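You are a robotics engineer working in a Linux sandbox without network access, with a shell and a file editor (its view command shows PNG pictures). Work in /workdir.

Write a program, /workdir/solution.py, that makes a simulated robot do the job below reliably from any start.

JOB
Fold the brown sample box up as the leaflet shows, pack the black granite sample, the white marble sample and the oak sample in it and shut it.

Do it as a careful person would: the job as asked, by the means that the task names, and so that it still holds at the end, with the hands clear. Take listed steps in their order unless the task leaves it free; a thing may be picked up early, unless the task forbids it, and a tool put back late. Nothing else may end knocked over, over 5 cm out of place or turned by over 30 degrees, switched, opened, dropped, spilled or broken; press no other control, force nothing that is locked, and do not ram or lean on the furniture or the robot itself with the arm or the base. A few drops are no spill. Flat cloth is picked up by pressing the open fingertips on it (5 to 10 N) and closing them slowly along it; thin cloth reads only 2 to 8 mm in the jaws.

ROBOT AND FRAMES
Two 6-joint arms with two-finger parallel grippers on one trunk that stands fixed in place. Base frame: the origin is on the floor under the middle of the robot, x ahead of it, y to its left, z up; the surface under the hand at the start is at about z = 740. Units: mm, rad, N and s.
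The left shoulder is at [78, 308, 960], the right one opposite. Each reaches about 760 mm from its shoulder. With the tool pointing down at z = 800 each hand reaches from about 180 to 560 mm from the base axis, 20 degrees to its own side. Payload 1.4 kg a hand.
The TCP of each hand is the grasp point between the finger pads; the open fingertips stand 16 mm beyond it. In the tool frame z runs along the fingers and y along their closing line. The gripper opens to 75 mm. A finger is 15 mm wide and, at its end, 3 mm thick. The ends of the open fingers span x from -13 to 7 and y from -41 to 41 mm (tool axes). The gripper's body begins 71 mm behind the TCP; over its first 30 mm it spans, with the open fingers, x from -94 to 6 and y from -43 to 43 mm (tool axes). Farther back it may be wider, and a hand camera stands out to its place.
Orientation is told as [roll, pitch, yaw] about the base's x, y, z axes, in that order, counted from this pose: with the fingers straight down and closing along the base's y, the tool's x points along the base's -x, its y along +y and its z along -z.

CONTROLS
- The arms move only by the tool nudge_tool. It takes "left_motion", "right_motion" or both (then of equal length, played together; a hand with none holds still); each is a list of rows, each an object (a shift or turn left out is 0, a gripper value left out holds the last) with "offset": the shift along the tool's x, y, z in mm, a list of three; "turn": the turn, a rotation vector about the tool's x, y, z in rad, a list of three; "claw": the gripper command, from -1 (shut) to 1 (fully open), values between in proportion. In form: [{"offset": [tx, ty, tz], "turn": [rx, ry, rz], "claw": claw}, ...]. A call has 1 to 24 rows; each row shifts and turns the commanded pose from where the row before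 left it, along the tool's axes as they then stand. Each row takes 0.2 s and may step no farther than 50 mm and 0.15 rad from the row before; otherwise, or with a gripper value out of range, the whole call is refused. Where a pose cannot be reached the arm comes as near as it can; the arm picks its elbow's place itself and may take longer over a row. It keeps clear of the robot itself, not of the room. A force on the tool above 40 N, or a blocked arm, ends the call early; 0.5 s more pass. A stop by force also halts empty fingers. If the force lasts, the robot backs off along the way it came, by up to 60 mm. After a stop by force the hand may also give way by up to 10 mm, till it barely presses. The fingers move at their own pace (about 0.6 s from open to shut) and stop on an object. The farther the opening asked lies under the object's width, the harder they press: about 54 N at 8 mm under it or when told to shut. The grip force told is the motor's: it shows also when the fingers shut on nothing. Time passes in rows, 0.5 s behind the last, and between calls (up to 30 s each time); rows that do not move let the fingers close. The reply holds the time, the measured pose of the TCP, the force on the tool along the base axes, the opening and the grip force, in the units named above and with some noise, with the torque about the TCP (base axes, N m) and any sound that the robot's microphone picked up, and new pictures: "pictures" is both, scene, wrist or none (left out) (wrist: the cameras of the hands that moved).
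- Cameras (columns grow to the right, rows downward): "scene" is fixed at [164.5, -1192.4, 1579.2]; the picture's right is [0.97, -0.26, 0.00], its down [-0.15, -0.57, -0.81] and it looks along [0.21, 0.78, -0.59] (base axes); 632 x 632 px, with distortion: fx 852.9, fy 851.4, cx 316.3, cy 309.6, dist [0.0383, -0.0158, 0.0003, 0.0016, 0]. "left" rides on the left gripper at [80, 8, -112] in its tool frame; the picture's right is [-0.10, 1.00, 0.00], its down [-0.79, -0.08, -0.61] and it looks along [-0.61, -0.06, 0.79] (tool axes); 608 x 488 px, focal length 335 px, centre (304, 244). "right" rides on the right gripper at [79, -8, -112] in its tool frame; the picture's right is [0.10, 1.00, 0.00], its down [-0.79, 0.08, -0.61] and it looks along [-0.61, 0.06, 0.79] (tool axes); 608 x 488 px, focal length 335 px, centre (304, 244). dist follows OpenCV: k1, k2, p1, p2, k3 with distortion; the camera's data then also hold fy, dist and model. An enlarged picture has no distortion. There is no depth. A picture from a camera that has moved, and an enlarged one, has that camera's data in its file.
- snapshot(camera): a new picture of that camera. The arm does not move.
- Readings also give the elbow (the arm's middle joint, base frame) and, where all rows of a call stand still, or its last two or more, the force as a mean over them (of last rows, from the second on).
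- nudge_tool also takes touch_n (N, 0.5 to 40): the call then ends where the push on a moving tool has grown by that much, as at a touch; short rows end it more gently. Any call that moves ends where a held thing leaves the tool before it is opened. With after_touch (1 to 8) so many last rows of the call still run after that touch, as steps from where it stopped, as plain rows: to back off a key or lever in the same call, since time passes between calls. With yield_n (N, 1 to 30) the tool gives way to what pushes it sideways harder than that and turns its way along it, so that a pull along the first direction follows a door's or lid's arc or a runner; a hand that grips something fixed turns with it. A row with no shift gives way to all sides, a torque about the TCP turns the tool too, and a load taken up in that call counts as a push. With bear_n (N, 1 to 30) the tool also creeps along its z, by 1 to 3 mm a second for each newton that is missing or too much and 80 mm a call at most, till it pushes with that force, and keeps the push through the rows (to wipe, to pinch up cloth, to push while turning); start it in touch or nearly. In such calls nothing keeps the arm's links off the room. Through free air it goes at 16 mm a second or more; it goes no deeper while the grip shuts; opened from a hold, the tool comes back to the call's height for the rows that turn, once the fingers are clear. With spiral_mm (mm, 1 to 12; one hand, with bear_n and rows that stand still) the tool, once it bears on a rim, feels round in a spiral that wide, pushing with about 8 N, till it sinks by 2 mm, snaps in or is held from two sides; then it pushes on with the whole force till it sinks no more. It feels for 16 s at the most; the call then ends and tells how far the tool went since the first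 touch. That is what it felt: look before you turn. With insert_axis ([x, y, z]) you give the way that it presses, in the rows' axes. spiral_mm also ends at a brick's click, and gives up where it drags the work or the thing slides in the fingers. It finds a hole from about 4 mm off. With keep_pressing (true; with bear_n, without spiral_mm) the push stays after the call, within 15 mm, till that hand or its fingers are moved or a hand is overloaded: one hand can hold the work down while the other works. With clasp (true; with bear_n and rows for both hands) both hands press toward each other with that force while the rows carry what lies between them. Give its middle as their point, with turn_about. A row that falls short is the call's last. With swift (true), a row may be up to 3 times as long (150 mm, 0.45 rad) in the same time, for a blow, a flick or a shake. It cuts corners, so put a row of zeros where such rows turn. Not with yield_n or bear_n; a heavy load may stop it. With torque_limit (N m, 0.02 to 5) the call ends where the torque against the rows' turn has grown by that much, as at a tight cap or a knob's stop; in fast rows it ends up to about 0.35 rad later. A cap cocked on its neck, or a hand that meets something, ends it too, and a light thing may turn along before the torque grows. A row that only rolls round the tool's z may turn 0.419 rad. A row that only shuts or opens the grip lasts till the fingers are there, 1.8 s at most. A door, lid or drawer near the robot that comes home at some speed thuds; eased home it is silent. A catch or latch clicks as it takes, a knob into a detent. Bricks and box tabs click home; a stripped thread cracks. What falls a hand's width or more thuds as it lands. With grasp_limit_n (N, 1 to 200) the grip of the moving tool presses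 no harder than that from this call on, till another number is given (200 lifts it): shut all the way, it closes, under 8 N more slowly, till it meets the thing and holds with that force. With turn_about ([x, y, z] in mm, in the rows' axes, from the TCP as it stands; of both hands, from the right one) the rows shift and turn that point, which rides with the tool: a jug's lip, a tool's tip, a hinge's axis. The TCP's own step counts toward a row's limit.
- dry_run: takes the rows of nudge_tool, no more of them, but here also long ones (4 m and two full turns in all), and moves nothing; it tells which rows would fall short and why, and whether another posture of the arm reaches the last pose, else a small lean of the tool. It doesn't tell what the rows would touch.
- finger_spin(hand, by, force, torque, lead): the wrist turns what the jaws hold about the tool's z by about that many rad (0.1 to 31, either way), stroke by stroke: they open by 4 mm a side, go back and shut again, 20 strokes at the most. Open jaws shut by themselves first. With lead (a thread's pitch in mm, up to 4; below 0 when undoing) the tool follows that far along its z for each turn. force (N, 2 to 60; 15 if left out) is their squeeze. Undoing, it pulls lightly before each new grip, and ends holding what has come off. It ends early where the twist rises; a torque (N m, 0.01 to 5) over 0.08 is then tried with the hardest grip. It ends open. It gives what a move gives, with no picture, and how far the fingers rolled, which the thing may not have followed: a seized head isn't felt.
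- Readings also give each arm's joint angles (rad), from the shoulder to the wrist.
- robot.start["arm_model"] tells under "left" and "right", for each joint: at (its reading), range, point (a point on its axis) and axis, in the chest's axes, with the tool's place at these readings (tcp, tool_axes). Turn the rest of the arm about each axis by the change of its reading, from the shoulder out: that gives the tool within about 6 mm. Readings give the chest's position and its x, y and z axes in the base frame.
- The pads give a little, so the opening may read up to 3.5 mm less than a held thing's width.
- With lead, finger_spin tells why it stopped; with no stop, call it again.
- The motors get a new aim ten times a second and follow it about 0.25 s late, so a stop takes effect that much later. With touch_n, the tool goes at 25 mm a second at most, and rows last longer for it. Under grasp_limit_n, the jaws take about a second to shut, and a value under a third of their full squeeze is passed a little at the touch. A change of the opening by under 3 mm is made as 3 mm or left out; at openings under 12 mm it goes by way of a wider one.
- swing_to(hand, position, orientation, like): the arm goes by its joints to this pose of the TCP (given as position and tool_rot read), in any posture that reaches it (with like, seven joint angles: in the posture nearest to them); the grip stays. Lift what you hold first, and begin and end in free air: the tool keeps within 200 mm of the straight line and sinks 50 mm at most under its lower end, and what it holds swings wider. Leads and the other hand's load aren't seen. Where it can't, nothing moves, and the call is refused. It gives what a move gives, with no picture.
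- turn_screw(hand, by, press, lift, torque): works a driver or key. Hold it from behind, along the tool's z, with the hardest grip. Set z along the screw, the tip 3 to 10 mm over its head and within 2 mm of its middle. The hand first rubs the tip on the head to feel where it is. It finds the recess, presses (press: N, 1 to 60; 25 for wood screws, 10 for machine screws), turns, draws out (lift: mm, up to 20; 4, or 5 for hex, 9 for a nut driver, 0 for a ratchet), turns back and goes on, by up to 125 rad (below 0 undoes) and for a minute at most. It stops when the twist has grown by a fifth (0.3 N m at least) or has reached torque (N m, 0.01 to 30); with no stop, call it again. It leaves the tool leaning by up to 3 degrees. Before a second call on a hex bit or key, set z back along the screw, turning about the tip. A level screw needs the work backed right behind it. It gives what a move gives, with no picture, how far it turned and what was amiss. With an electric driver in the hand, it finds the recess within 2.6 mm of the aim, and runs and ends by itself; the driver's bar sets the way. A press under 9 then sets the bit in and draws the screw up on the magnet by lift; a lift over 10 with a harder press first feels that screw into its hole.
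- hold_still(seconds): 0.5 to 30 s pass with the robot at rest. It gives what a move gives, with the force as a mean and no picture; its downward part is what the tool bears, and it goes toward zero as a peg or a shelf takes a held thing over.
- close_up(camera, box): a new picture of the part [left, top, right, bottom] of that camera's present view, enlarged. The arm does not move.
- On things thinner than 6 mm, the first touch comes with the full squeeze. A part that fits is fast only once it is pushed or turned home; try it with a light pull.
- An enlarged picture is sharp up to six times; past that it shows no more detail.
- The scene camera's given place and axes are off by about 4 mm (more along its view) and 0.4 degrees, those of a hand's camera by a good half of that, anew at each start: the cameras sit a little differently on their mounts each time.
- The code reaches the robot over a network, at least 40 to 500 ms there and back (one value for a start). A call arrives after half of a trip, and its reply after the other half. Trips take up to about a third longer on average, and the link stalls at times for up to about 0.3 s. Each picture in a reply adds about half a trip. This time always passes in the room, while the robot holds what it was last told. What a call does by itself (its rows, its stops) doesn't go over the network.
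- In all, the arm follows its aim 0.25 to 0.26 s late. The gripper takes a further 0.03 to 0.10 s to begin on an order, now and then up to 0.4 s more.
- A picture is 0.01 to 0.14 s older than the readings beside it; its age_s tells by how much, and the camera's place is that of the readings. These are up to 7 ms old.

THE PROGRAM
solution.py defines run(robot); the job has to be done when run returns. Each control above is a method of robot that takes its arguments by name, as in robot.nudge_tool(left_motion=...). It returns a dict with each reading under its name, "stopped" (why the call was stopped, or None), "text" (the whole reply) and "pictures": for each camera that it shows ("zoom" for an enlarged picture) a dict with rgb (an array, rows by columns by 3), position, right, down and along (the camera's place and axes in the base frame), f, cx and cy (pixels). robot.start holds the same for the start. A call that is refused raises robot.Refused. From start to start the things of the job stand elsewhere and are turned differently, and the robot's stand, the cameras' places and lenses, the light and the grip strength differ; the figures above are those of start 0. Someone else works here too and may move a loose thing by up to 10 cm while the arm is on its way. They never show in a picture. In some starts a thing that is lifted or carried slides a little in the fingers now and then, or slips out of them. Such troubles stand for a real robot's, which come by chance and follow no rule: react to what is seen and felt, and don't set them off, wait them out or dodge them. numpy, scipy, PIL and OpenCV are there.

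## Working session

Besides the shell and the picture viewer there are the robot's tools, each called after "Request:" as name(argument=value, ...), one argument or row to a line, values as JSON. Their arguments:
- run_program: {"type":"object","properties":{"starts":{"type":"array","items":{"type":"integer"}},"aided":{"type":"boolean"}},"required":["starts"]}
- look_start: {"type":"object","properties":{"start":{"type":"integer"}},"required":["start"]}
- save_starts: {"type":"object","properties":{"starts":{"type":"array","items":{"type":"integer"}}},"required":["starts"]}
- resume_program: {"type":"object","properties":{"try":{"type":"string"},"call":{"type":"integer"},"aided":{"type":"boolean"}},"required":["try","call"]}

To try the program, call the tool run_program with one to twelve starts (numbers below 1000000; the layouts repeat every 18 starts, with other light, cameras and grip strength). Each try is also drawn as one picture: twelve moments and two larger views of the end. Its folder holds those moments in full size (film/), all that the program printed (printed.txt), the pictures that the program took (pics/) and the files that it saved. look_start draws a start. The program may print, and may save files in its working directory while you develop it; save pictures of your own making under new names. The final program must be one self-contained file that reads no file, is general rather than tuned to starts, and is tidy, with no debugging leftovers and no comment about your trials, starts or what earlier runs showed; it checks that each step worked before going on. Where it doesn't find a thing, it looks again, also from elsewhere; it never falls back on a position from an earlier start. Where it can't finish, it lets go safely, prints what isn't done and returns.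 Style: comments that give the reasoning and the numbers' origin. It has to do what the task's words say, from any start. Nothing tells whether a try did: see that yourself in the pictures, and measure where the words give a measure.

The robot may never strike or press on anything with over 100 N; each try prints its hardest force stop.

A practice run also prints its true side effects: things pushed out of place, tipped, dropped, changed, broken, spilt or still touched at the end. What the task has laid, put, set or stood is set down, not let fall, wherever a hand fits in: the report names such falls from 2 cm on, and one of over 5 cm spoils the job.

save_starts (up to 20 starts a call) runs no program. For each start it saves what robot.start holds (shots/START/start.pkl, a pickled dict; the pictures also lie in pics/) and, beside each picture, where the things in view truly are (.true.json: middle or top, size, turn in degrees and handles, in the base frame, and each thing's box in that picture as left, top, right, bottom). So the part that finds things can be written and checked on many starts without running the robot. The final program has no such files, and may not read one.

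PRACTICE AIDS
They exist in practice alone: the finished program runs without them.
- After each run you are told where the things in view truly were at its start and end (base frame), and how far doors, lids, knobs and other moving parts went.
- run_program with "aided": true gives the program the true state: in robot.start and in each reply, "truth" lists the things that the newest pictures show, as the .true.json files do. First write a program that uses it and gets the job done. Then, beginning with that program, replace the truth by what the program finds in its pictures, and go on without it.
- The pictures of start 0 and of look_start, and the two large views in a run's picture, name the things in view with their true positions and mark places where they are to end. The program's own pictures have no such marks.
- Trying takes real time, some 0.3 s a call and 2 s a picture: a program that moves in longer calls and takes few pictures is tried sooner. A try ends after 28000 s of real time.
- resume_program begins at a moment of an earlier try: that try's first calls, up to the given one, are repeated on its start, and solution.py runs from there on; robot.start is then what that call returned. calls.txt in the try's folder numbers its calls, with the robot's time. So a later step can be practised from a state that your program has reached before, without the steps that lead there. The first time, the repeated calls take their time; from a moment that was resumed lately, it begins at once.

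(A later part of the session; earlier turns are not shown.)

Request:
run_program(
  starts=[109,114,116,117,123,124,108,111,112,115,119,125],
  aided=true,
)

```text
start 109: the program ran to its end; ended at 1372 s after 704 calls; force stops 0; side effects: none; picture: runs/080_start109/film.png
truly, at the start (base frame, mm): brown sample box middle [380.0, -167.0, 741.0], turned -148.0 degrees; black granite sample middle [646.0, 200.0, 762.0], turned 123.0 degrees; brown sample box inside top [381.0, -169.0, 743.0], turned -148.0 degrees; white marble sample middle [572.0, 158.0, 762.0], turned 116.0 degrees; oak sample middle [498.0, 116.0, 762.0], turned 122.0 degrees; brown sample box front wall middle [325.0, -78.0, 741.0], turned to -0.0 degrees (shut 90.0, open 0.0); brown sample box wall top middle [310.0, -55.0, 741.0], turned to -0.0 degrees (shut 90.0, open 0.0); brown sample box right front ear middle [226.0, -137.0, 741.0], turned to -0.0 degrees (shut 90.0, open 0.0); brown sample box inner wall middle [297.0, -32.0, 741.0], turned to 0.0 degrees (shut 90.0, open 0.0); brown sample box right side middle [282.0, -228.0, 741.0], turned to 0.0 degrees (shut 90.0, open 0.0); green plug middle [496.0, 494.0, 758.0], turned -176.0 degrees; brown sample box left front ear middle [421.0, -15.0, 741.0], turned to -0.0 degrees (shut 90.0, open 0.0); brown sample box left side middle [478.0, -107.0, 741.0], turned to 0.0 degrees (shut 90.0, open 0.0); brown sample box back wall middle [435.0, -257.0, 741.0], turned to -0.0 degrees (shut 90.0, open 0.0); blue plug middle [535.0, 532.0, 758.0], turned 176.0 degrees; brown sample box right back ear middle [337.0, -317.0, 741.0], turned to 0.0 degrees (shut 90.0, open 0.0)
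truly, at the end (base frame, mm): brown sample box middle [329.0, -17.0, 741.0], turned -171.0 degrees; brown sample box inside top [330.0, -18.0, 743.0], turned -171.0 degrees; brown sample box right back ear middle [277.0, -104.0, 765.0], turned to 89.4 degrees (shut 90.0, open 0.0); green plug middle [496.0, 494.0, 758.0], turned -176.0 degrees; brown sample box back wall middle [342.0, -98.0, 765.0], turned to 88.3 degrees (shut 90.0, open 0.0); blue plug middle [535.0, 532.0, 758.0], turned 176.0 degrees; brown sample box wall top middle [317.0, 61.0, 789.0], turned to 89.0 degrees (shut 90.0, open 0.0); brown sample box front wall middle [317.0, 64.0, 765.0], turned to 89.4 degrees (shut 90.0, open 0.0); brown sample box inner wall middle [318.0, 57.0, 766.0], turned to 90.2 degrees (shut 90.0, open 0.0); brown sample box right lid wing middle [246.0, -33.0, 770.0], turned to 96.3 degrees (shut 90.0, open 0.0); brown sample box lid flap middle [318.0, 53.0, 767.0], turned to 87.5 degrees (shut 90.0, open 0.0); brown sample box right side middle [239.0, -31.0, 765.0], turned to 89.2 degrees (shut 90.0, open 0.0); brown sample box lid middle [330.0, -23.0, 788.0], turned to 92.4 degrees (shut 90.0, open 0.0); brown sample box left lid wing middle [416.0, -7.0, 769.0], turned to 89.8 degrees (shut 90.0, open 0.0); brown sample box left side middle [420.0, -2.0, 765.0], turned to 89.2 degrees (shut 90.0, open 0.0); sample board middle [572.0, 158.0, 746.0], turned 120.0 degrees
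truly, parts that move: brown sample box front wall turns from 90 (shut) to 0 (open) degrees: -0 at the start, -0.1 to 92.1 on the way, 89.4 at the end; brown sample box wall top turns from 90 (shut) to 0 (open) degrees: -0 at the start, -0 to 96.9 on the way, 89 at the end; brown sample box right front ear turns from 90 (shut) to 0 (open) degrees: -0 at the start, -1.7 to 158.9 on the way, 89.6 at the end; brown sample box inner wall turns from 90 (shut) to 0 (open) degrees: 0 at the start, -1 to 110.3 on the way, 90.2 at the end; brown sample box right side turns from 90 (shut) to 0 (open) degrees: 0 at the start, 0 to 135.1 on the way, 89.2 at the end; brown sample box left front ear turns from 90 (shut) to 0 (open) degrees: -0 at the start, -7.8 to 157.2 on the way, 89.6 at the end; brown sample box left side turns from 90 (shut) to 0 (open) degrees: 0 at the start, 0 to 138.2 on the way, 89.2 at the end; brown sample box back wall turns from 90 (shut) to 0 (open) degrees: -0 at the start, -1 to 90.5 on the way, 88.3 at the end
black sample: it has slipped out of the jaws
DONE

start 114: the program ran to its end; ended at 1534 s after 821 calls; force stops 1, the hardest at 60 N; side effects: ws marble was dropped, not set down; white marble sample was let fall 5 cm into its place; picture: runs/080_start114/film.png
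truly, at the start (base frame, mm): brown sample box middle [440.0, -180.0, 741.0], turned 147.0 degrees; black granite sample middle [470.0, 187.0, 762.0], turned 142.0 degrees; brown sample box inside top [439.0, -181.0, 743.0], turned 147.0 degrees; white marble sample middle [415.0, 123.0, 762.0], turned 135.0 degrees; oak sample middle [360.0, 58.0, 762.0], turned 141.0 degrees; brown sample box right back ear middle [287.0, -205.0, 741.0], turned to 0.0 degrees (shut 90.0, open 0.0); brown sample box right side middle [344.0, -117.0, 741.0], turned to 0.0 degrees (shut 90.0, open 0.0); brown sample box back wall middle [382.0, -268.0, 741.0], turned to -0.0 degrees (shut 90.0, open 0.0); brown sample box right lid wing middle [238.0, -297.0, 741.0], turned to 0.0 degrees (shut 90.0, open 0.0); brown sample box right front ear middle [402.0, -27.0, 741.0], turned to -0.0 degrees (shut 90.0, open 0.0); brown sample box lid middle [328.0, -352.0, 741.0], turned to -0.0 degrees (shut 90.0, open 0.0); green plug middle [605.0, 433.0, 758.0], turned -180.0 degrees; brown sample box front wall middle [498.0, -92.0, 741.0], turned to -0.0 degrees (shut 90.0, open 0.0); brown sample box wall top middle [512.0, -69.0, 741.0], turned to -0.0 degrees (shut 90.0, open 0.0); blue plug middle [647.0, 468.0, 758.0], turned 172.0 degrees; brown sample box left back ear middle [479.0, -330.0, 741.0], turned to 0.0 degrees (shut 90.0, open 0.0)
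truly, at the end (base frame, mm): brown sample box middle [363.0, -97.0, 741.0], turned 179.0 degrees; brown sample box right back ear middle [297.0, -175.0, 765.0], turned to 89.4 degrees (shut 90.0, open 0.0); brown sample box back wall middle [362.0, -180.0, 765.0], turned to 87.3 degrees (shut 90.0, open 0.0); brown sample box lid middle [363.0, -105.0, 788.0], turned to 93.2 degrees (shut 90.0, open 0.0); brown sample box right lid wing middle [276.0, -100.0, 770.0], turned to 89.3 degrees (shut 90.0, open 0.0); brown sample box right side middle [272.0, -96.0, 765.0], turned to 89.3 degrees (shut 90.0, open 0.0); sample board middle [420.0, 119.0, 746.0], turned 142.0 degrees; brown sample box left lid wing middle [450.0, -103.0, 770.0], turned to 89.8 degrees (shut 90.0, open 0.0); brown sample box left side middle [455.0, -99.0, 765.0], turned to 89.7 degrees (shut 90.0, open 0.0); green plug middle [605.0, 433.0, 758.0], turned -180.0 degrees; brown sample box lid flap middle [365.0, -27.0, 768.0], turned to 86.4 degrees (shut 90.0, open 0.0); brown sample box wall top middle [365.0, -19.0, 789.0], turned to 90.0 degrees (shut 90.0, open 0.0); brown sample box inner wall middle [365.0, -23.0, 765.0], turned to 89.1 degrees (shut 90.0, open 0.0); brown sample box front wall middle [365.0, -16.0, 765.0], turned to 89.4 degrees (shut 90.0, open 0.0); blue plug middle [647.0, 468.0, 758.0], turned 172.0 degrees
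truly, parts that move: brown sample box right back ear turns from 90 (shut) to 0 (open) degrees: 0 at the start, -7.8 to 158.6 on the way, 89.4 at the end; brown sample box right side turns from 90 (shut) to 0 (open) degrees: 0 at the start, 0 to 138.2 on the way, 89.3 at the end; brown sample box back wall turns from 90 (shut) to 0 (open) degrees: -0 at the start, -0.6 to 90.5 on the way, 87.3 at the end; brown sample box right lid wing turns from 90 (shut) to 0 (open) degrees: 0 at the start, 0 to 152.3 on the way, 89.3 at the end; brown sample box right front ear turns from 90 (shut) to 0 (open) degrees: -0 at the start, -7.8 to 162.9 on the way, 89.6 at the end; brown sample box lid turns from 90 (shut) to 0 (open) degrees: -0 at the start, -0.3 to 93.2 on the way, 93.2 at the end; brown sample box front wall turns from 90 (shut) to 0 (open) degrees: -0 at the start, -1.4 to 92.6 on the way, 89.4 at the end; brown sample box wall top turns from 90 (shut) to 0 (open) degrees: -0 at the start, -0 to 90.2 on the way, 90 at the end
front wall: the inner wall doesn't turn down
front wall: the move was cut short
front wall: the move was cut short
white sample: it has slipped out of the jaws
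DONE

start 116: the program ran to its end; ended at 1598 s after 850 calls; force stops 0; side effects: none; picture: runs/080_start116/film.png
truly, at the start (base frame, mm): brown sample box middle [303.0, -208.0, 741.0], turned 146.0 degrees; black granite sample middle [267.0, 84.0, 762.0], turned -86.0 degrees; brown sample box inside top [302.0, -209.0, 743.0], turned 146.0 degrees; white marble sample middle [352.0, 86.0, 762.0], turned -93.0 degrees; oak sample middle [437.0, 88.0, 762.0], turned -87.0 degrees; brown sample box front wall middle [362.0, -120.0, 741.0], turned to -0.0 degrees (shut 90.0, open 0.0); brown sample box right side middle [208.0, -144.0, 741.0], turned to 0.0 degrees (shut 90.0, open 0.0); green plug middle [460.0, 429.0, 758.0], turned 178.0 degrees; brown sample box wall top middle [377.0, -98.0, 741.0], turned to -0.0 degrees (shut 90.0, open 0.0); brown sample box right front ear middle [268.0, -55.0, 741.0], turned to -0.0 degrees (shut 90.0, open 0.0); brown sample box inner wall middle [392.0, -76.0, 741.0], turned to 0.0 degrees (shut 90.0, open 0.0); brown sample box back wall middle [245.0, -295.0, 741.0], turned to -0.0 degrees (shut 90.0, open 0.0); brown sample box left side middle [399.0, -272.0, 741.0], turned to 0.0 degrees (shut 90.0, open 0.0); brown sample box left front ear middle [459.0, -183.0, 741.0], turned to -0.0 degrees (shut 90.0, open 0.0); blue plug middle [503.0, 462.0, 758.0], turned 170.0 degrees; brown sample box left back ear middle [340.0, -359.0, 741.0], turned to 0.0 degrees (shut 90.0, open 0.0)
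truly, at the end (base frame, mm): brown sample box middle [346.0, -78.0, 741.0], turned -179.0 degrees; brown sample box inside top [346.0, -80.0, 743.0], turned -179.0 degrees; green plug middle [460.0, 429.0, 758.0], turned 178.0 degrees; brown sample box right back ear middle [282.0, -157.0, 765.0], turned to 89.6 degrees (shut 90.0, open 0.0); brown sample box back wall middle [348.0, -161.0, 765.0], turned to 87.4 degrees (shut 90.0, open 0.0); blue plug middle [503.0, 462.0, 758.0], turned 170.0 degrees; brown sample box lid middle [346.0, -85.0, 786.0], turned to 94.2 degrees (shut 90.0, open 0.0); brown sample box right lid wing middle [260.0, -84.0, 768.0], turned to 90.9 degrees (shut 90.0, open 0.0); brown sample box right side middle [255.0, -79.0, 765.0], turned to 89.5 degrees (shut 90.0, open 0.0); sample board middle [353.0, 86.0, 746.0], turned -89.0 degrees; box leaflet middle [600.0, -263.0, 873.0], turned -106.0 degrees; brown sample box left side middle [438.0, -77.0, 765.0], turned to 89.5 degrees (shut 90.0, open 0.0); brown sample box wall top middle [345.0, 0.0, 789.0], turned to 85.3 degrees (shut 90.0, open 0.0); brown sample box front wall middle [345.0, 4.0, 765.0], turned to 89.4 degrees (shut 90.0, open 0.0); brown sample box lid flap middle [345.0, -8.0, 765.0], turned to 85.5 degrees (shut 90.0, open 0.0); green lead middle [651.0, 412.0, 755.0]
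truly, parts that move: brown sample box front wall turns from 90 (shut) to 0 (open) degrees: -0 at the start, -0.1 to 91.7 on the way, 89.4 at the end; brown sample box right side turns from 90 (shut) to 0 (open) degrees: 0 at the start, 0 to 138.3 on the way, 89.5 at the end; brown sample box wall top turns from 90 (shut) to 0 (open) degrees: -0 at the start, -0 to 89.1 on the way, 85.3 at the end; brown sample box right front ear turns from 90 (shut) to 0 (open) degrees: -0 at the start, -7.9 to 157.5 on the way, 89.6 at the end; brown sample box inner wall turns from 90 (shut) to 0 (open) degrees: 0 at the start, -0.1 to 123.4 on the way, 93.8 at the end; brown sample box back wall turns from 90 (shut) to 0 (open) degrees: -0 at the start, -0.9 to 90.5 on the way, 87.4 at the end; brown sample box left side turns from 90 (shut) to 0 (open) degrees: 0 at the start, 0 to 136.6 on the way, 89.5 at the end; brown sample box left front ear turns from 90 (shut) to 0 (open) degrees: -0 at the start, -2.9 to 154.6 on the way, 89.6 at the end
near side: the move was cut short
front wall: the tabs don't click
black sample: it has slipped out of the jaws
DONE

start 117: the program ran to its end; ended at 1437 s after 700 calls; force stops 1, the hardest at 40 N; side effects: none; picture: runs/080_start117/film.png
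truly, at the start (base frame, mm): brown sample box middle [299.0, -128.0, 741.0], turned 169.0 degrees; black granite sample middle [312.0, 155.0, 762.0], turned -100.0 degrees; brown sample box inside top [298.0, -130.0, 743.0], turned 169.0 degrees; white marble sample middle [395.0, 136.0, 762.0], turned -107.0 degrees; oak sample middle [478.0, 117.0, 762.0], turned -101.0 degrees; brown sample box front wall middle [318.0, -24.0, 741.0], turned to -0.0 degrees (shut 90.0, open 0.0); brown sample box left side middle [412.0, -149.0, 741.0], turned to 0.0 degrees (shut 90.0, open 0.0); brown sample box back wall middle [279.0, -231.0, 741.0], turned to -0.0 degrees (shut 90.0, open 0.0); brown sample box wall top middle [323.0, 2.0, 741.0], turned to -0.0 degrees (shut 90.0, open 0.0); brown sample box left front ear middle [431.0, -44.0, 741.0], turned to -0.0 degrees (shut 90.0, open 0.0); brown sample box inner wall middle [328.0, 28.0, 741.0], turned to 0.0 degrees (shut 90.0, open 0.0); brown sample box left back ear middle [392.0, -252.0, 741.0], turned to 0.0 degrees (shut 90.0, open 0.0); brown sample box right front ear middle [205.0, -1.0, 741.0], turned to -0.0 degrees (shut 90.0, open 0.0); brown sample box lid middle [261.0, -330.0, 741.0], turned to 0.0 degrees (shut 90.0, open 0.0); green plug middle [464.0, 449.0, 758.0], turned 177.0 degrees; brown sample box left lid wing middle [363.0, -352.0, 741.0], turned to 0.0 degrees (shut 90.0, open 0.0)
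truly, at the end (base frame, mm): brown sample box middle [369.0, -34.0, 741.0], turned -177.0 degrees; brown sample box inside top [370.0, -36.0, 743.0], turned -177.0 degrees; green plug middle [464.0, 449.0, 758.0], turned 177.0 degrees; blue plug middle [507.0, 482.0, 758.0], turned 169.0 degrees; brown sample box right back ear middle [308.0, -116.0, 765.0], turned to 89.5 degrees (shut 90.0, open 0.0); brown sample box back wall middle [373.0, -117.0, 765.0], turned to 87.5 degrees (shut 90.0, open 0.0); sample board middle [397.0, 140.0, 746.0], turned -102.0 degrees; brown sample box right lid wing middle [283.0, -43.0, 767.0], turned to 90.9 degrees (shut 90.0, open 0.0); brown sample box lid middle [370.0, -41.0, 786.0], turned to 94.7 degrees (shut 90.0, open 0.0); box leaflet middle [622.0, -235.0, 873.0], turned -109.0 degrees; brown sample box right side middle [278.0, -38.0, 765.0], turned to 89.6 degrees (shut 90.0, open 0.0); brown sample box wall top middle [366.0, 44.0, 789.0], turned to 88.2 degrees (shut 90.0, open 0.0); brown sample box front wall middle [366.0, 48.0, 765.0], turned to 89.4 degrees (shut 90.0, open 0.0); brown sample box inner wall middle [366.0, 40.0, 766.0], turned to 90.9 degrees (shut 90.0, open 0.0); brown sample box lid flap middle [366.0, 36.0, 763.0], turned to 84.9 degrees (shut 90.0, open 0.0); green lead middle [655.0, 430.0, 755.0]
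truly, parts that move: brown sample box front wall turns from 90 (shut) to 0 (open) degrees: -0 at the start, -0 to 92.2 on the way, 89.4 at the end; brown sample box left side turns from 90 (shut) to 0 (open) degrees: 0 at the start, 0 to 138.2 on the way, 89.6 at the end; brown sample box back wall turns from 90 (shut) to 0 (open) degrees: -0 at the start, -0.7 to 90.5 on the way, 87.5 at the end; brown sample box wall top turns from 90 (shut) to 0 (open) degrees: -0 at the start, -0 to 91.7 on the way, 88.2 at the end; brown sample box left front ear turns from 90 (shut) to 0 (open) degrees: -0 at the start, -7.6 to 154.8 on the way, 89.6 at the end; brown sample box inner wall turns from 90 (shut) to 0 (open) degrees: 0 at the start, -1.2 to 110.7 on the way, 90.9 at the end; brown sample box left back ear turns from 90 (shut) to 0 (open) degrees: 0 at the start, -7.6 to 157.3 on the way, 89.4 at the end; brown sample box right front ear turns from 90 (shut) to 0 (open) degrees: -0 at the start, -7.7 to 164.2 on the way, 89.6 at the end
far front ear: the move was cut short
white sample: it has slipped out of the jaws
DONE

start 123: the program ran to its end; ended at 1330 s after 682 calls; force stops 0; side effects: none; picture: runs/080_start123/film.png
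truly, at the start (base frame, mm): brown sample box middle [371.0, -75.0, 741.0], turned 152.0 degrees; black granite sample middle [351.0, 228.0, 762.0], turned -115.0 degrees; brown sample box inside top [370.0, -76.0, 743.0], turned 152.0 degrees; white marble sample middle [426.0, 188.0, 762.0], turned -122.0 degrees; oak sample middle [501.0, 148.0, 762.0], turned -116.0 degrees; brown sample box right side middle [270.0, -20.0, 741.0], turned to 0.0 degrees (shut 90.0, open 0.0); brown sample box right back ear middle [220.0, -112.0, 741.0], turned to 0.0 degrees (shut 90.0, open 0.0); brown sample box right front ear middle [321.0, 75.0, 741.0], turned to -0.0 degrees (shut 90.0, open 0.0); brown sample box back wall middle [321.0, -167.0, 741.0], turned to -0.0 degrees (shut 90.0, open 0.0); brown sample box front wall middle [421.0, 18.0, 741.0], turned to -0.0 degrees (shut 90.0, open 0.0); brown sample box right lid wing middle [180.0, -208.0, 741.0], turned to 0.0 degrees (shut 90.0, open 0.0); brown sample box wall top middle [434.0, 42.0, 741.0], turned to -0.0 degrees (shut 90.0, open 0.0); brown sample box inner wall middle [446.0, 65.0, 741.0], turned to 0.0 degrees (shut 90.0, open 0.0); brown sample box lid middle [273.0, -255.0, 741.0], turned to -0.0 degrees (shut 90.0, open 0.0); brown sample box left side middle [472.0, -129.0, 741.0], turned to 0.0 degrees (shut 90.0, open 0.0); sample board middle [426.0, 188.0, 746.0], turned -118.0 degrees
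truly, at the end (base frame, mm): brown sample box middle [316.0, -40.0, 741.0], turned -168.0 degrees; brown sample box inside top [317.0, -42.0, 743.0], turned -168.0 degrees; brown sample box right back ear middle [268.0, -130.0, 765.0], turned to 89.7 degrees (shut 90.0, open 0.0); sample board middle [425.0, 188.0, 746.0], turned -118.0 degrees; brown sample box back wall middle [333.0, -121.0, 765.0], turned to 87.6 degrees (shut 90.0, open 0.0); brown sample box right lid wing middle [231.0, -62.0, 768.0], turned to 87.7 degrees (shut 90.0, open 0.0); brown sample box right side middle [227.0, -59.0, 765.0], turned to 89.4 degrees (shut 90.0, open 0.0); brown sample box lid middle [318.0, -47.0, 786.0], turned to 93.9 degrees (shut 90.0, open 0.0); brown sample box wall top middle [301.0, 37.0, 789.0], turned to 87.4 degrees (shut 90.0, open 0.0); brown sample box front wall middle [300.0, 40.0, 765.0], turned to 89.4 degrees (shut 90.0, open 0.0); brown sample box inner wall middle [301.0, 33.0, 766.0], turned to 91.7 degrees (shut 90.0, open 0.0); green plug middle [589.0, 525.0, 758.0], turned 176.0 degrees; brown sample box lid flap middle [302.0, 29.0, 765.0], turned to 85.8 degrees (shut 90.0, open 0.0); brown sample box left lid wing middle [401.0, -27.0, 768.0], turned to 95.6 degrees (shut 90.0, open 0.0); brown sample box left side middle [406.0, -22.0, 765.0], turned to 89.4 degrees (shut 90.0, open 0.0); blue plug middle [634.0, 557.0, 758.0], turned 168.0 degrees
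truly, parts that move: brown sample box right side turns from 90 (shut) to 0 (open) degrees: 0 at the start, 0 to 139.3 on the way, 89.4 at the end; brown sample box right back ear turns from 90 (shut) to 0 (open) degrees: 0 at the start, -10.1 to 156.1 on the way, 89.7 at the end; brown sample box right front ear turns from 90 (shut) to 0 (open) degrees: -0 at the start, -10.2 to 160.3 on the way, 89.6 at the end; brown sample box back wall turns from 90 (shut) to 0 (open) degrees: -0 at the start, -0.7 to 90.5 on the way, 87.6 at the end; brown sample box front wall turns from 90 (shut) to 0 (open) degrees: -0 at the start, -0.1 to 90.8 on the way, 89.4 at the end; brown sample box right lid wing turns from 90 (shut) to 0 (open) degrees: 0 at the start, 0 to 153 on the way, 87.7 at the end; brown sample box wall top turns from 90 (shut) to 0 (open) degrees: -0 at the start, -0.1 to 88.1 on the way, 87.4 at the end; brown sample box inner wall turns from 90 (shut) to 0 (open) degrees: 0 at the start, -0.7 to 121.8 on the way, 91.7 at the end
black sample: it has slipped out of the jaws
oak sample: it has slipped out of the jaws
DONE

start 124: the program ran to its end; ended at 1246 s after 702 calls; force stops 0; side effects: none; picture: runs/080_start124/film.png
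truly, at the start (base frame, mm): brown sample box middle [401.0, -44.0, 741.0], turned -164.0 degrees; black granite sample middle [381.0, 309.0, 762.0], turned -100.0 degrees; brown sample box inside top [402.0, -46.0, 743.0], turned -164.0 degrees; white marble sample middle [464.0, 290.0, 762.0], turned -107.0 degrees; oak sample middle [547.0, 271.0, 762.0], turned -101.0 degrees; brown sample box right front ear middle [261.0, 27.0, 741.0], turned to -0.0 degrees (shut 90.0, open 0.0); brown sample box right side middle [291.0, -76.0, 741.0], turned to 0.0 degrees (shut 90.0, open 0.0); sample board middle [464.0, 290.0, 746.0], turned -103.0 degrees; brown sample box front wall middle [373.0, 57.0, 741.0], turned to -0.0 degrees (shut 90.0, open 0.0); brown sample box wall top middle [365.0, 83.0, 741.0], turned to -0.0 degrees (shut 90.0, open 0.0); brown sample box inner wall middle [358.0, 108.0, 741.0], turned to 0.0 degrees (shut 90.0, open 0.0); brown sample box right back ear middle [320.0, -177.0, 741.0], turned to 0.0 degrees (shut 90.0, open 0.0); brown sample box back wall middle [430.0, -146.0, 741.0], turned to -0.0 degrees (shut 90.0, open 0.0); brown sample box left front ear middle [483.0, 90.0, 741.0], turned to -0.0 degrees (shut 90.0, open 0.0); brown sample box left side middle [512.0, -13.0, 741.0], turned to 0.0 degrees (shut 90.0, open 0.0); brown sample box right lid wing middle [357.0, -274.0, 741.0], turned to 0.0 degrees (shut 90.0, open 0.0)
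truly, at the end (base frame, mm): brown sample box middle [336.0, -58.0, 741.0], turned -174.0 degrees; brown sample box inside top [336.0, -60.0, 743.0], turned -174.0 degrees; sample board middle [464.0, 290.0, 746.0], turned -103.0 degrees; brown sample box right back ear middle [279.0, -143.0, 765.0], turned to 89.4 degrees (shut 90.0, open 0.0); brown sample box back wall middle [345.0, -141.0, 765.0], turned to 87.3 degrees (shut 90.0, open 0.0); brown sample box right lid wing middle [250.0, -72.0, 770.0], turned to 89.5 degrees (shut 90.0, open 0.0); brown sample box right side middle [245.0, -68.0, 765.0], turned to 89.3 degrees (shut 90.0, open 0.0); brown sample box lid middle [337.0, -65.0, 788.0], turned to 93.2 degrees (shut 90.0, open 0.0); green plug middle [490.0, 631.0, 758.0], turned -177.0 degrees; brown sample box wall top middle [328.0, 20.0, 789.0], turned to 87.4 degrees (shut 90.0, open 0.0); brown sample box front wall middle [327.0, 23.0, 765.0], turned to 89.4 degrees (shut 90.0, open 0.0); brown sample box left lid wing middle [421.0, -53.0, 770.0], turned to 94.7 degrees (shut 90.0, open 0.0); brown sample box inner wall middle [328.0, 16.0, 766.0], turned to 91.8 degrees (shut 90.0, open 0.0); brown sample box lid flap middle [329.0, 12.0, 768.0], turned to 86.4 degrees (shut 90.0, open 0.0); brown sample box left side middle [427.0, -49.0, 765.0], turned to 89.3 degrees (shut 90.0, open 0.0); blue plug middle [529.0, 668.0, 758.0], turned 175.0 degrees
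truly, parts that move: brown sample box right front ear turns from 90 (shut) to 0 (open) degrees: -0 at the start, -7.4 to 160.9 on the way, 89.6 at the end; brown sample box right side turns from 90 (shut) to 0 (open) degrees: 0 at the start, 0 to 138.1 on the way, 89.3 at the end; brown sample box front wall turns from 90 (shut) to 0 (open) degrees: -0 at the start, -0.1 to 90.8 on the way, 89.4 at the end; brown sample box wall top turns from 90 (shut) to 0 (open) degrees: -0 at the start, -0 to 87.8 on the way, 87.4 at the end; brown sample box inner wall turns from 90 (shut) to 0 (open) degrees: 0 at the start, -0.6 to 120.8 on the way, 91.8 at the end; brown sample box right back ear turns from 90 (shut) to 0 (open) degrees: 0 at the start, -7.4 to 158.8 on the way, 89.4 at the end; brown sample box back wall turns from 90 (shut) to 0 (open) degrees: -0 at the start, -1 to 90.5 on the way, 87.3 at the end; brown sample box left front ear turns from 90 (shut) to 0 (open) degrees: -0 at the start, -8.7 to 158.4 on the way, 89.6 at the end
white sample: it has slipped out of the jaws
white sample: the white sample isn't in the jaws
DONE

start 108: the program ran to its end; ended at 1465 s after 781 calls; force stops 0; side effects: none; picture: runs/080_start108/film.png
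truly, at the start (base frame, mm): brown sample box middle [433.0, -248.0, 741.0], turned 149.0 degrees; black granite sample middle [403.0, 73.0, 762.0], turned -69.0 degrees; brown sample box inside top [432.0, -249.0, 743.0], turned 149.0 degrees; white marble sample middle [484.0, 100.0, 762.0], turned -76.0 degrees; oak sample middle [564.0, 126.0, 762.0], turned -70.0 degrees; brown sample box right side middle [334.0, -189.0, 741.0], turned to 0.0 degrees (shut 90.0, open 0.0); brown sample box right back ear middle [281.0, -279.0, 741.0], turned to 0.0 degrees (shut 90.0, open 0.0); brown sample box right front ear middle [389.0, -97.0, 741.0], turned to -0.0 degrees (shut 90.0, open 0.0); brown sample box back wall middle [379.0, -338.0, 741.0], turned to -0.0 degrees (shut 90.0, open 0.0); brown sample box front wall middle [487.0, -157.0, 741.0], turned to -0.0 degrees (shut 90.0, open 0.0); brown sample box wall top middle [501.0, -134.0, 741.0], turned to -0.0 degrees (shut 90.0, open 0.0); brown sample box right lid wing middle [236.0, -373.0, 741.0], turned to 0.0 degrees (shut 90.0, open 0.0); brown sample box inner wall middle [514.0, -111.0, 741.0], turned to -0.0 degrees (shut 90.0, open 0.0); brown sample box lid middle [328.0, -424.0, 741.0], turned to -0.0 degrees (shut 90.0, open 0.0); brown sample box left side middle [532.0, -307.0, 741.0], turned to 0.0 degrees (shut 90.0, open 0.0); brown sample box left back ear middle [478.0, -397.0, 741.0], turned to 0.0 degrees (shut 90.0, open 0.0)
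truly, at the end (base frame, mm): brown sample box middle [362.0, -67.0, 741.0], turned -179.0 degrees; brown sample box inside top [362.0, -69.0, 743.0], turned -179.0 degrees; brown sample box right back ear middle [297.0, -146.0, 765.0], turned to 89.4 degrees (shut 90.0, open 0.0); brown sample box back wall middle [363.0, -150.0, 765.0], turned to 87.4 degrees (shut 90.0, open 0.0); brown sample box right lid wing middle [274.0, -72.0, 769.0], turned to 88.9 degrees (shut 90.0, open 0.0); brown sample box lid middle [362.0, -74.0, 787.0], turned to 93.9 degrees (shut 90.0, open 0.0); brown sample box right side middle [270.0, -68.0, 765.0], turned to 89.4 degrees (shut 90.0, open 0.0); sample board middle [482.0, 102.0, 746.0], turned -73.0 degrees; brown sample box left side middle [453.0, -66.0, 765.0], turned to 89.4 degrees (shut 90.0, open 0.0); brown sample box right front ear middle [298.0, 11.0, 765.0], turned to 89.6 degrees (shut 90.0, open 0.0); brown sample box wall top middle [361.0, 12.0, 789.0], turned to 89.0 degrees (shut 90.0, open 0.0); brown sample box front wall middle [361.0, 15.0, 765.0], turned to 89.4 degrees (shut 90.0, open 0.0); brown sample box inner wall middle [361.0, 8.0, 766.0], turned to 90.2 degrees (shut 90.0, open 0.0); brown sample box lid flap middle [361.0, 3.0, 766.0], turned to 85.8 degrees (shut 90.0, open 0.0)
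truly, parts that move: brown sample box right side turns from 90 (shut) to 0 (open) degrees: 0 at the start, 0 to 134.8 on the way, 89.4 at the end; brown sample box right back ear turns from 90 (shut) to 0 (open) degrees: 0 at the start, -1.1 to 154.9 on the way, 89.4 at the end; brown sample box right front ear turns from 90 (shut) to 0 (open) degrees: -0 at the start, -1.1 to 159.1 on the way, 89.6 at the end; brown sample box back wall turns from 90 (shut) to 0 (open) degrees: -0 at the start, -1.1 to 90.5 on the way, 87.4 at the end; brown sample box front wall turns from 90 (shut) to 0 (open) degrees: -0 at the start, -0.1 to 90.8 on the way, 89.4 at the end; brown sample box wall top turns from 90 (shut) to 0 (open) degrees: -0 at the start, -0 to 90.2 on the way, 89 at the end; brown sample box right lid wing turns from 90 (shut) to 0 (open) degrees: 0 at the start, 0 to 150.4 on the way, 88.9 at the end; brown sample box inner wall turns from 90 (shut) to 0 (open) degrees: -0 at the start, -0.9 to 122.8 on the way, 90.2 at the end
upright far side: the move was cut short
front wall: the tabs don't click
front wall: the move was cut short
white sample: it has slipped out of the jaws
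DONE

start 111: the program ran to its end; ended at 1355 s after 713 calls; force stops 0; side effects: none; picture: runs/080_start111/film.png
truly, at the start (base frame, mm): brown sample box middle [347.0, 3.0, 741.0], turned 169.0 degrees; black granite sample middle [553.0, 326.0, 762.0], turned 106.0 degrees; brown sample box inside top [347.0, 1.0, 743.0], turned 169.0 degrees; white marble sample middle [470.0, 307.0, 762.0], turned 99.0 degrees; oak sample middle [388.0, 287.0, 762.0], turned 105.0 degrees; brown sample box right side middle [234.0, 25.0, 741.0], turned to 0.0 degrees (shut 90.0, open 0.0); brown sample box right back ear middle [215.0, -78.0, 741.0], turned to 0.0 degrees (shut 90.0, open 0.0); sample board middle [470.0, 307.0, 746.0], turned 103.0 degrees; brown sample box right front ear middle [255.0, 130.0, 741.0], turned to -0.0 degrees (shut 90.0, open 0.0); brown sample box back wall middle [327.0, -100.0, 741.0], turned to -0.0 degrees (shut 90.0, open 0.0); brown sample box front wall middle [367.0, 107.0, 741.0], turned to -0.0 degrees (shut 90.0, open 0.0); brown sample box wall top middle [372.0, 133.0, 741.0], turned to -0.0 degrees (shut 90.0, open 0.0); brown sample box inner wall middle [377.0, 159.0, 741.0], turned to 0.0 degrees (shut 90.0, open 0.0); brown sample box left side middle [460.0, -19.0, 741.0], turned to 0.0 degrees (shut 90.0, open 0.0); brown sample box right lid wing middle [205.0, -182.0, 741.0], turned to 0.0 degrees (shut 90.0, open 0.0); brown sample box lid middle [308.0, -198.0, 741.0], turned to 0.0 degrees (shut 90.0, open 0.0)
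truly, at the end (base frame, mm): brown sample box middle [313.0, -28.0, 741.0], turned -169.0 degrees; brown sample box inside top [314.0, -29.0, 743.0], turned -169.0 degrees; sample board middle [470.0, 306.0, 746.0], turned 103.0 degrees; brown sample box back wall middle [330.0, -109.0, 765.0], turned to 87.4 degrees (shut 90.0, open 0.0); brown sample box wall top middle [298.0, 49.0, 789.0], turned to 87.7 degrees (shut 90.0, open 0.0); brown sample box front wall middle [297.0, 52.0, 765.0], turned to 89.4 degrees (shut 90.0, open 0.0); brown sample box inner wall middle [298.0, 45.0, 766.0], turned to 91.4 degrees (shut 90.0, open 0.0); brown sample box right lid wing middle [228.0, -50.0, 769.0], turned to 87.7 degrees (shut 90.0, open 0.0); brown sample box lid flap middle [299.0, 41.0, 766.0], turned to 85.9 degrees (shut 90.0, open 0.0); brown sample box right side middle [223.0, -46.0, 765.0], turned to 89.4 degrees (shut 90.0, open 0.0); brown sample box lid middle [315.0, -35.0, 787.0], turned to 93.7 degrees (shut 90.0, open 0.0); brown sample box left lid wing middle [400.0, -15.0, 769.0], turned to 89.2 degrees (shut 90.0, open 0.0); brown sample box left side middle [403.0, -10.0, 765.0], turned to 89.4 degrees (shut 90.0, open 0.0); downlight board middle [612.0, 610.0, 773.0], turned -174.0 degrees; green lead middle [589.0, 643.0, 755.0]
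truly, parts that move: brown sample box right side turns from 90 (shut) to 0 (open) degrees: 0 at the start, 0 to 137.8 on the way, 89.4 at the end; brown sample box right back ear turns from 90 (shut) to 0 (open) degrees: 0 at the start, -6.9 to 158.7 on the way, 89.5 at the end; brown sample box right front ear turns from 90 (shut) to 0 (open) degrees: -0 at the start, -6.9 to 159.4 on the way, 89.6 at the end; brown sample box back wall turns from 90 (shut) to 0 (open) degrees: -0 at the start, -1 to 90.5 on the way, 87.4 at the end; brown sample box front wall turns from 90 (shut) to 0 (open) degrees: -0 at the start, -0.1 to 93.3 on the way, 89.4 at the end; brown sample box wall top turns from 90 (shut) to 0 (open) degrees: -0 at the start, -0.7 to 88.1 on the way, 87.7 at the end; brown sample box inner wall turns from 90 (shut) to 0 (open) degrees: 0 at the start, -0.1 to 122.5 on the way, 91.4 at the end; brown sample box left side turns from 90 (shut) to 0 (open) degrees: 0 at the start, 0 to 134.3 on the way, 89.4 at the end
black sample: it has slipped out of the jaws
DONE

start 112: the program ran to its end; ended at 1440 s after 801 calls; force stops 0; side effects: none; picture: runs/080_start112/film.png
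truly, at the start (base frame, mm): brown sample box middle [430.0, -36.0, 741.0], turned 163.0 degrees; black granite sample middle [463.0, 298.0, 762.0], turned -109.0 degrees; brown sample box inside top [429.0, -37.0, 743.0], turned 163.0 degrees; white marble sample middle [541.0, 266.0, 762.0], turned -116.0 degrees; oak sample middle [620.0, 235.0, 762.0], turned -110.0 degrees; brown sample box right back ear middle [289.0, -103.0, 741.0], turned to 0.0 degrees (shut 90.0, open 0.0); brown sample box right side middle [320.0, -2.0, 741.0], turned to 0.0 degrees (shut 90.0, open 0.0); brown sample box back wall middle [399.0, -137.0, 741.0], turned to -0.0 degrees (shut 90.0, open 0.0); brown sample box right lid wing middle [269.0, -205.0, 741.0], turned to 0.0 degrees (shut 90.0, open 0.0); brown sample box lid middle [370.0, -232.0, 741.0], turned to 0.0 degrees (shut 90.0, open 0.0); sample board middle [541.0, 266.0, 746.0], turned -112.0 degrees; brown sample box right front ear middle [351.0, 100.0, 741.0], turned to -0.0 degrees (shut 90.0, open 0.0); brown sample box front wall middle [460.0, 65.0, 741.0], turned to -0.0 degrees (shut 90.0, open 0.0); brown sample box left back ear middle [509.0, -169.0, 741.0], turned to 0.0 degrees (shut 90.0, open 0.0); brown sample box inner wall middle [476.0, 116.0, 741.0], turned to 0.0 degrees (shut 90.0, open 0.0); brown sample box left side middle [540.0, -69.0, 741.0], turned to 0.0 degrees (shut 90.0, open 0.0)
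truly, at the end (base frame, mm): brown sample box middle [354.0, 10.0, 741.0], turned -179.0 degrees; green plug middle [456.0, 578.0, 758.0], turned -172.0 degrees; brown sample box wall top middle [352.0, 88.0, 789.0], turned to 89.7 degrees (shut 90.0, open 0.0); brown sample box front wall middle [352.0, 92.0, 765.0], turned to 89.4 degrees (shut 90.0, open 0.0); brown sample box inner wall middle [352.0, 85.0, 765.0], turned to 89.4 degrees (shut 90.0, open 0.0); sample board middle [541.0, 267.0, 746.0], turned -112.0 degrees; brown sample box lid flap middle [353.0, 80.0, 766.0], turned to 85.7 degrees (shut 90.0, open 0.0); brown sample box back wall middle [355.0, -73.0, 765.0], turned to 87.4 degrees (shut 90.0, open 0.0); blue plug middle [492.0, 619.0, 758.0], turned 180.0 degrees; brown sample box right side middle [262.0, 8.0, 765.0], turned to 89.4 degrees (shut 90.0, open 0.0); brown sample box right lid wing middle [268.0, 4.0, 769.0], turned to 94.1 degrees (shut 90.0, open 0.0); brown sample box lid middle [354.0, 3.0, 787.0], turned to 94.0 degrees (shut 90.0, open 0.0); brown sample box left side middle [445.0, 12.0, 765.0], turned to 89.4 degrees (shut 90.0, open 0.0)
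truly, parts that move: brown sample box right back ear turns from 90 (shut) to 0 (open) degrees: 0 at the start, -9.5 to 171.5 on the way, 89.4 at the end; brown sample box right side turns from 90 (shut) to 0 (open) degrees: 0 at the start, 0 to 139 on the way, 89.4 at the end; brown sample box back wall turns from 90 (shut) to 0 (open) degrees: -0 at the start, -0.7 to 90.5 on the way, 87.4 at the end; brown sample box right lid wing turns from 90 (shut) to 0 (open) degrees: 0 at the start, 0 to 159.3 on the way, 94.1 at the end; brown sample box lid turns from 90 (shut) to 0 (open) degrees: 0 at the start, -0.3 to 94 on the way, 94 at the end; brown sample box right front ear turns from 90 (shut) to 0 (open) degrees: -0 at the start, -9.5 to 161 on the way, 89.6 at the end; brown sample box front wall turns from 90 (shut) to 0 (open) degrees: -0 at the start, -0.1 to 90.7 on the way, 89.4 at the end; brown sample box left back ear turns from 90 (shut) to 0 (open) degrees: 0 at the start, -14.1 to 150.1 on the way, 89.4 at the end
white sample: it has slipped out of the jaws
white sample: the fingers don't get down beside the white sample
white sample: the fingers don't get down beside the white sample
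white sample: the fingers don't get down beside the white sample
DONE

start 115: the program ran to its end; ended at 1595 s after 847 calls; force stops 0; side effects: none; picture: runs/080_start115/film.png
truly, at the start (base frame, mm): brown sample box middle [280.0, -180.0, 741.0], turned 137.0 degrees; black granite sample middle [450.0, 18.0, 762.0], turned 61.0 degrees; brown sample box inside top [279.0, -181.0, 743.0], turned 137.0 degrees; white marble sample middle [378.0, 63.0, 762.0], turned 54.0 degrees; oak sample middle [305.0, 108.0, 762.0], turned 60.0 degrees; brown sample box left side middle [365.0, -258.0, 741.0], turned to -0.0 degrees (shut 90.0, open 0.0); brown sample box left front ear middle [438.0, -179.0, 741.0], turned to -0.0 degrees (shut 90.0, open 0.0); brown sample box front wall middle [352.0, -102.0, 741.0], turned to -0.0 degrees (shut 90.0, open 0.0); brown sample box left back ear middle [294.0, -335.0, 741.0], turned to 0.0 degrees (shut 90.0, open 0.0); brown sample box back wall middle [209.0, -258.0, 741.0], turned to -0.0 degrees (shut 90.0, open 0.0); brown sample box wall top middle [370.0, -83.0, 741.0], turned to -0.0 degrees (shut 90.0, open 0.0); green plug middle [485.0, 406.0, 758.0], turned 177.0 degrees; brown sample box inner wall middle [388.0, -63.0, 741.0], turned to -0.0 degrees (shut 90.0, open 0.0); brown sample box right side middle [195.0, -102.0, 741.0], turned to 0.0 degrees (shut 90.0, open 0.0); blue plug middle [528.0, 439.0, 758.0], turned 169.0 degrees; brown sample box right front ear middle [268.0, -23.0, 741.0], turned to -0.0 degrees (shut 90.0, open 0.0)
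truly, at the end (base frame, mm): brown sample box back wall middle [310.0, -181.0, 765.0], turned to 87.4 degrees (shut 90.0, open 0.0); green plug middle [485.0, 406.0, 758.0], turned 177.0 degrees; brown sample box lid middle [310.0, -106.0, 787.0], turned to 93.6 degrees (shut 90.0, open 0.0); blue plug middle [528.0, 439.0, 758.0], turned 169.0 degrees; brown sample box right lid wing middle [222.0, -103.0, 769.0], turned to 87.7 degrees (shut 90.0, open 0.0); brown sample box right side middle [218.0, -99.0, 765.0], turned to 89.3 degrees (shut 90.0, open 0.0); brown sample box left side middle [401.0, -98.0, 765.0], turned to 89.8 degrees (shut 90.0, open 0.0); sample board middle [378.0, 63.0, 746.0], turned 58.0 degrees; brown sample box wall top middle [309.0, -20.0, 789.0], turned to 88.6 degrees (shut 90.0, open 0.0); brown sample box lid flap middle [309.0, -28.0, 767.0], turned to 86.1 degrees (shut 90.0, open 0.0); brown sample box front wall middle [309.0, -17.0, 765.0], turned to 89.4 degrees (shut 90.0, open 0.0); green lead middle [676.0, 387.0, 755.0]; box leaflet middle [668.0, -183.0, 873.0], turned -111.0 degrees
truly, parts that move: brown sample box left side turns from 90 (shut) to 0 (open) degrees: -0 at the start, -0 to 137.9 on the way, 89.8 at the end; brown sample box left front ear turns from 90 (shut) to 0 (open) degrees: -0 at the start, -4.9 to 155.6 on the way, 89.6 at the end; brown sample box front wall turns from 90 (shut) to 0 (open) degrees: -0 at the start, -0.1 to 91.4 on the way, 89.4 at the end; brown sample box left back ear turns from 90 (shut) to 0 (open) degrees: 0 at the start, -5 to 158.9 on the way, 89.4 at the end; brown sample box back wall turns from 90 (shut) to 0 (open) degrees: -0 at the start, -0.8 to 90.5 on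 the way, 87.4 at the end; brown sample box wall top turns from 90 (shut) to 0 (open) degrees: -0 at the start, -0 to 88.9 on the way, 88.6 at the end; brown sample box inner wall turns from 90 (shut) to 0 (open) degrees: -0 at the start, -0 to 122.6 on the way, 90.5 at the end; brown sample box right side turns from 90 (shut) to 0 (open) degrees: 0 at the start, 0 to 139 on the way, 89.3 at the end
front wall: the hand doesn't come down on the wall
front wall: the inner wall doesn't turn down
front wall: the move was cut short
oak sample: it has slipped out of the jaws
oak sample: the oak sample isn't in the jaws
DONE

start 119: the program ran to its end; ended at 1535 s after 795 calls; force stops 0; side effects: none; picture: runs/080_start119/film.png
truly, at the start (base frame, mm): brown sample box middle [393.0, -106.0, 741.0], turned 155.0 degrees; black granite sample middle [568.0, 302.0, 762.0], turned 129.0 degrees; brown sample box inside top [392.0, -107.0, 743.0], turned 155.0 degrees; white marble sample middle [500.0, 251.0, 762.0], turned 122.0 degrees; oak sample middle [431.0, 201.0, 762.0], turned 128.0 degrees; brown sample box right side middle [288.0, -57.0, 741.0], turned to 0.0 degrees (shut 90.0, open 0.0); brown sample box right back ear middle [244.0, -153.0, 741.0], turned to 0.0 degrees (shut 90.0, open 0.0); brown sample box right front ear middle [333.0, 40.0, 741.0], turned to -0.0 degrees (shut 90.0, open 0.0); brown sample box back wall middle [348.0, -201.0, 741.0], turned to -0.0 degrees (shut 90.0, open 0.0); brown sample box front wall middle [437.0, -10.0, 741.0], turned to -0.0 degrees (shut 90.0, open 0.0); sample board middle [500.0, 251.0, 746.0], turned 126.0 degrees; brown sample box right lid wing middle [210.0, -251.0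, 741.0], turned to 0.0 degrees (shut 90.0, open 0.0); brown sample box wall top middle [448.0, 14.0, 741.0], turned to -0.0 degrees (shut 90.0, open 0.0); brown sample box inner wall middle [459.0, 38.0, 741.0], turned to 0.0 degrees (shut 90.0, open 0.0); brown sample box lid middle [306.0, -292.0, 741.0], turned to -0.0 degrees (shut 90.0, open 0.0); brown sample box left side middle [497.0, -154.0, 741.0], turned to 0.0 degrees (shut 90.0, open 0.0)
truly, at the end (base frame, mm): brown sample box middle [306.0, -32.0, 741.0], turned -174.0 degrees; brown sample box inside top [306.0, -33.0, 743.0], turned -174.0 degrees; brown sample box right back ear middle [250.0, -117.0, 765.0], turned to 89.5 degrees (shut 90.0, open 0.0); sample board middle [500.0, 251.0, 746.0], turned 126.0 degrees; brown sample box back wall middle [315.0, -114.0, 765.0], turned to 87.4 degrees (shut 90.0, open 0.0); green plug middle [484.0, 594.0, 758.0], turned -174.0 degrees; brown sample box wall top middle [297.0, 46.0, 789.0], turned to 87.7 degrees (shut 90.0, open 0.0); brown sample box front wall middle [297.0, 50.0, 765.0], turned to 89.4 degrees (shut 90.0, open 0.0); brown sample box inner wall middle [298.0, 43.0, 766.0], turned to 91.5 degrees (shut 90.0, open 0.0); brown sample box right lid wing middle [219.0, -46.0, 768.0], turned to 87.7 degrees (shut 90.0, open 0.0); brown sample box lid middle [307.0, -39.0, 786.0], turned to 94.5 degrees (shut 90.0, open 0.0); brown sample box lid flap middle [298.0, 38.0, 764.0], turned to 85.2 degrees (shut 90.0, open 0.0); brown sample box right side middle [215.0, -42.0, 765.0], turned to 89.5 degrees (shut 90.0, open 0.0); blue plug middle [522.0, 633.0, 758.0], turned 178.0 degrees; brown sample box left side middle [397.0,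 -22.0, 765.0], turned to 89.5 degrees (shut 90.0, open 0.0)
truly, parts that move: brown sample box right side turns from 90 (shut) to 0 (open) degrees: 0 at the start, 0 to 138.9 on the way, 89.5 at the end; brown sample box right back ear turns from 90 (shut) to 0 (open) degrees: 0 at the start, -9.1 to 161.9 on the way, 89.5 at the end; brown sample box right front ear turns from 90 (shut) to 0 (open) degrees: -0 at the start, -9.1 to 151.1 on the way, 89.6 at the end; brown sample box back wall turns from 90 (shut) to 0 (open) degrees: -0 at the start, -1.2 to 90.5 on the way, 87.4 at the end; brown sample box front wall turns from 90 (shut) to 0 (open) degrees: -0 at the start, -0.1 to 90.8 on the way, 89.4 at the end; brown sample box right lid wing turns from 90 (shut) to 0 (open) degrees: 0 at the start, 0 to 154.7 on the way, 87.7 at the end; brown sample box wall top turns from 90 (shut) to 0 (open) degrees: -0 at the start, -0 to 88.1 on the way, 87.7 at the end; brown sample box inner wall turns from 90 (shut) to 0 (open) degrees: 0 at the start, -0.1 to 122.7 on the way, 91.5 at the end
near wing: the move was cut short
white sample: it has slipped out of the jaws
white sample: the fingers don't get down beside the white sample
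white sample: the fingers don't get down beside the white sample
oak sample: it has slipped out of the jaws
oak sample: it has slipped out of the jaws
DONE

start 125: the program ran to its end; ended at 1455 s after 701 calls; force stops 0; side effects: none; picture: runs/080_start125/film.png
truly, at the start (base frame, mm): brown sample box middle [481.0, -121.0, 741.0], turned -172.0 degrees; black granite sample middle [634.0, 200.0, 762.0], turned 70.0 degrees; brown sample box inside top [482.0, -123.0, 743.0], turned -172.0 degrees; white marble sample middle [556.0, 234.0, 762.0], turned 63.0 degrees; oak sample middle [477.0, 267.0, 762.0], turned 69.0 degrees; brown sample box right side middle [367.0, -138.0, 741.0], turned to 0.0 degrees (shut 90.0, open 0.0); brown sample box right front ear middle [352.0, -31.0, 741.0], turned to -0.0 degrees (shut 90.0, open 0.0); brown sample box right back ear middle [382.0, -241.0, 741.0], turned to 0.0 degrees (shut 90.0, open 0.0); brown sample box front wall middle [466.0, -17.0, 741.0], turned to -0.0 degrees (shut 90.0, open 0.0); brown sample box wall top middle [463.0, 10.0, 741.0], turned to -0.0 degrees (shut 90.0, open 0.0); brown sample box inner wall middle [459.0, 36.0, 741.0], turned to 0.0 degrees (shut 90.0, open 0.0); brown sample box back wall middle [496.0, -226.0, 741.0], turned to -0.0 degrees (shut 90.0, open 0.0); brown sample box right lid wing middle [407.0, -342.0, 741.0], turned to 0.0 degrees (shut 90.0, open 0.0); brown sample box left side middle [595.0, -105.0, 741.0], turned to 0.0 degrees (shut 90.0, open 0.0); brown sample box left front ear middle [580.0, 1.0, 741.0], turned to -0.0 degrees (shut 90.0, open 0.0); brown sample box lid middle [510.0, -325.0, 741.0], turned to 0.0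 degrees (shut 90.0, open 0.0)
truly, at the end (base frame, mm): brown sample box middle [400.0, 59.0, 741.0], turned -179.0 degrees; brown sample box inside top [400.0, 57.0, 743.0], turned -179.0 degrees; brown sample box wall top middle [398.0, 138.0, 789.0], turned to 89.8 degrees (shut 90.0, open 0.0); brown sample box front wall middle [398.0, 141.0, 765.0], turned to 89.4 degrees (shut 90.0, open 0.0); brown sample box inner wall middle [398.0, 134.0, 765.0], turned to 89.3 degrees (shut 90.0, open 0.0); brown sample box lid flap middle [398.0, 129.0, 767.0], turned to 86.2 degrees (shut 90.0, open 0.0); brown sample box right side middle [308.0, 57.0, 765.0], turned to 89.3 degrees (shut 90.0, open 0.0); brown sample box right lid wing middle [313.0, 52.0, 769.0], turned to 87.7 degrees (shut 90.0, open 0.0); sample board middle [556.0, 234.0, 746.0], turned 67.0 degrees; brown sample box lid middle [400.0, 52.0, 787.0], turned to 93.5 degrees (shut 90.0, open 0.0); green plug middle [569.0, 579.0, 758.0], turned -175.0 degrees; brown sample box back wall middle [402.0, -24.0, 765.0], turned to 87.4 degrees (shut 90.0, open 0.0); brown sample box left lid wing middle [486.0, 57.0, 769.0], turned to 92.5 degrees (shut 90.0, open 0.0); brown sample box left side middle [492.0, 61.0, 765.0], turned to 89.3 degrees (shut 90.0, open 0.0); blue plug middle [608.0, 617.0, 758.0], turned 177.0 degrees
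truly, parts that move: brown sample box right side turns from 90 (shut) to 0 (open) degrees: 0 at the start, 0 to 134.9 on the way, 89.3 at the end; brown sample box right front ear turns from 90 (shut) to 0 (open) degrees: -0 at the start, -0.8 to 162.4 on the way, 89.6 at the end; brown sample box right back ear turns from 90 (shut) to 0 (open) degrees: 0 at the start, -0.8 to 167.3 on the way, 89.4 at the end; brown sample box front wall turns from 90 (shut) to 0 (open) degrees: -0 at the start, -0.1 to 91.7 on the way, 89.4 at the end; brown sample box wall top turns from 90 (shut) to 0 (open) degrees: -0 at the start, -0 to 92.2 on the way, 89.8 at the end; brown sample box inner wall turns from 90 (shut) to 0 (open) degrees: 0 at the start, -0.1 to 109.4 on the way, 89.3 at the end; brown sample box back wall turns from 90 (shut) to 0 (open) degrees: -0 at the start, -0.9 to 90.6 on the way, 87.4 at the end; brown sample box right lid wing turns from 90 (shut) to 0 (open) degrees: 0 at the start, 0 to 153.8 on the way, 87.7 at the end
front wall: it is out of reach
oak sample: it has slipped out of the jaws
DONE
```

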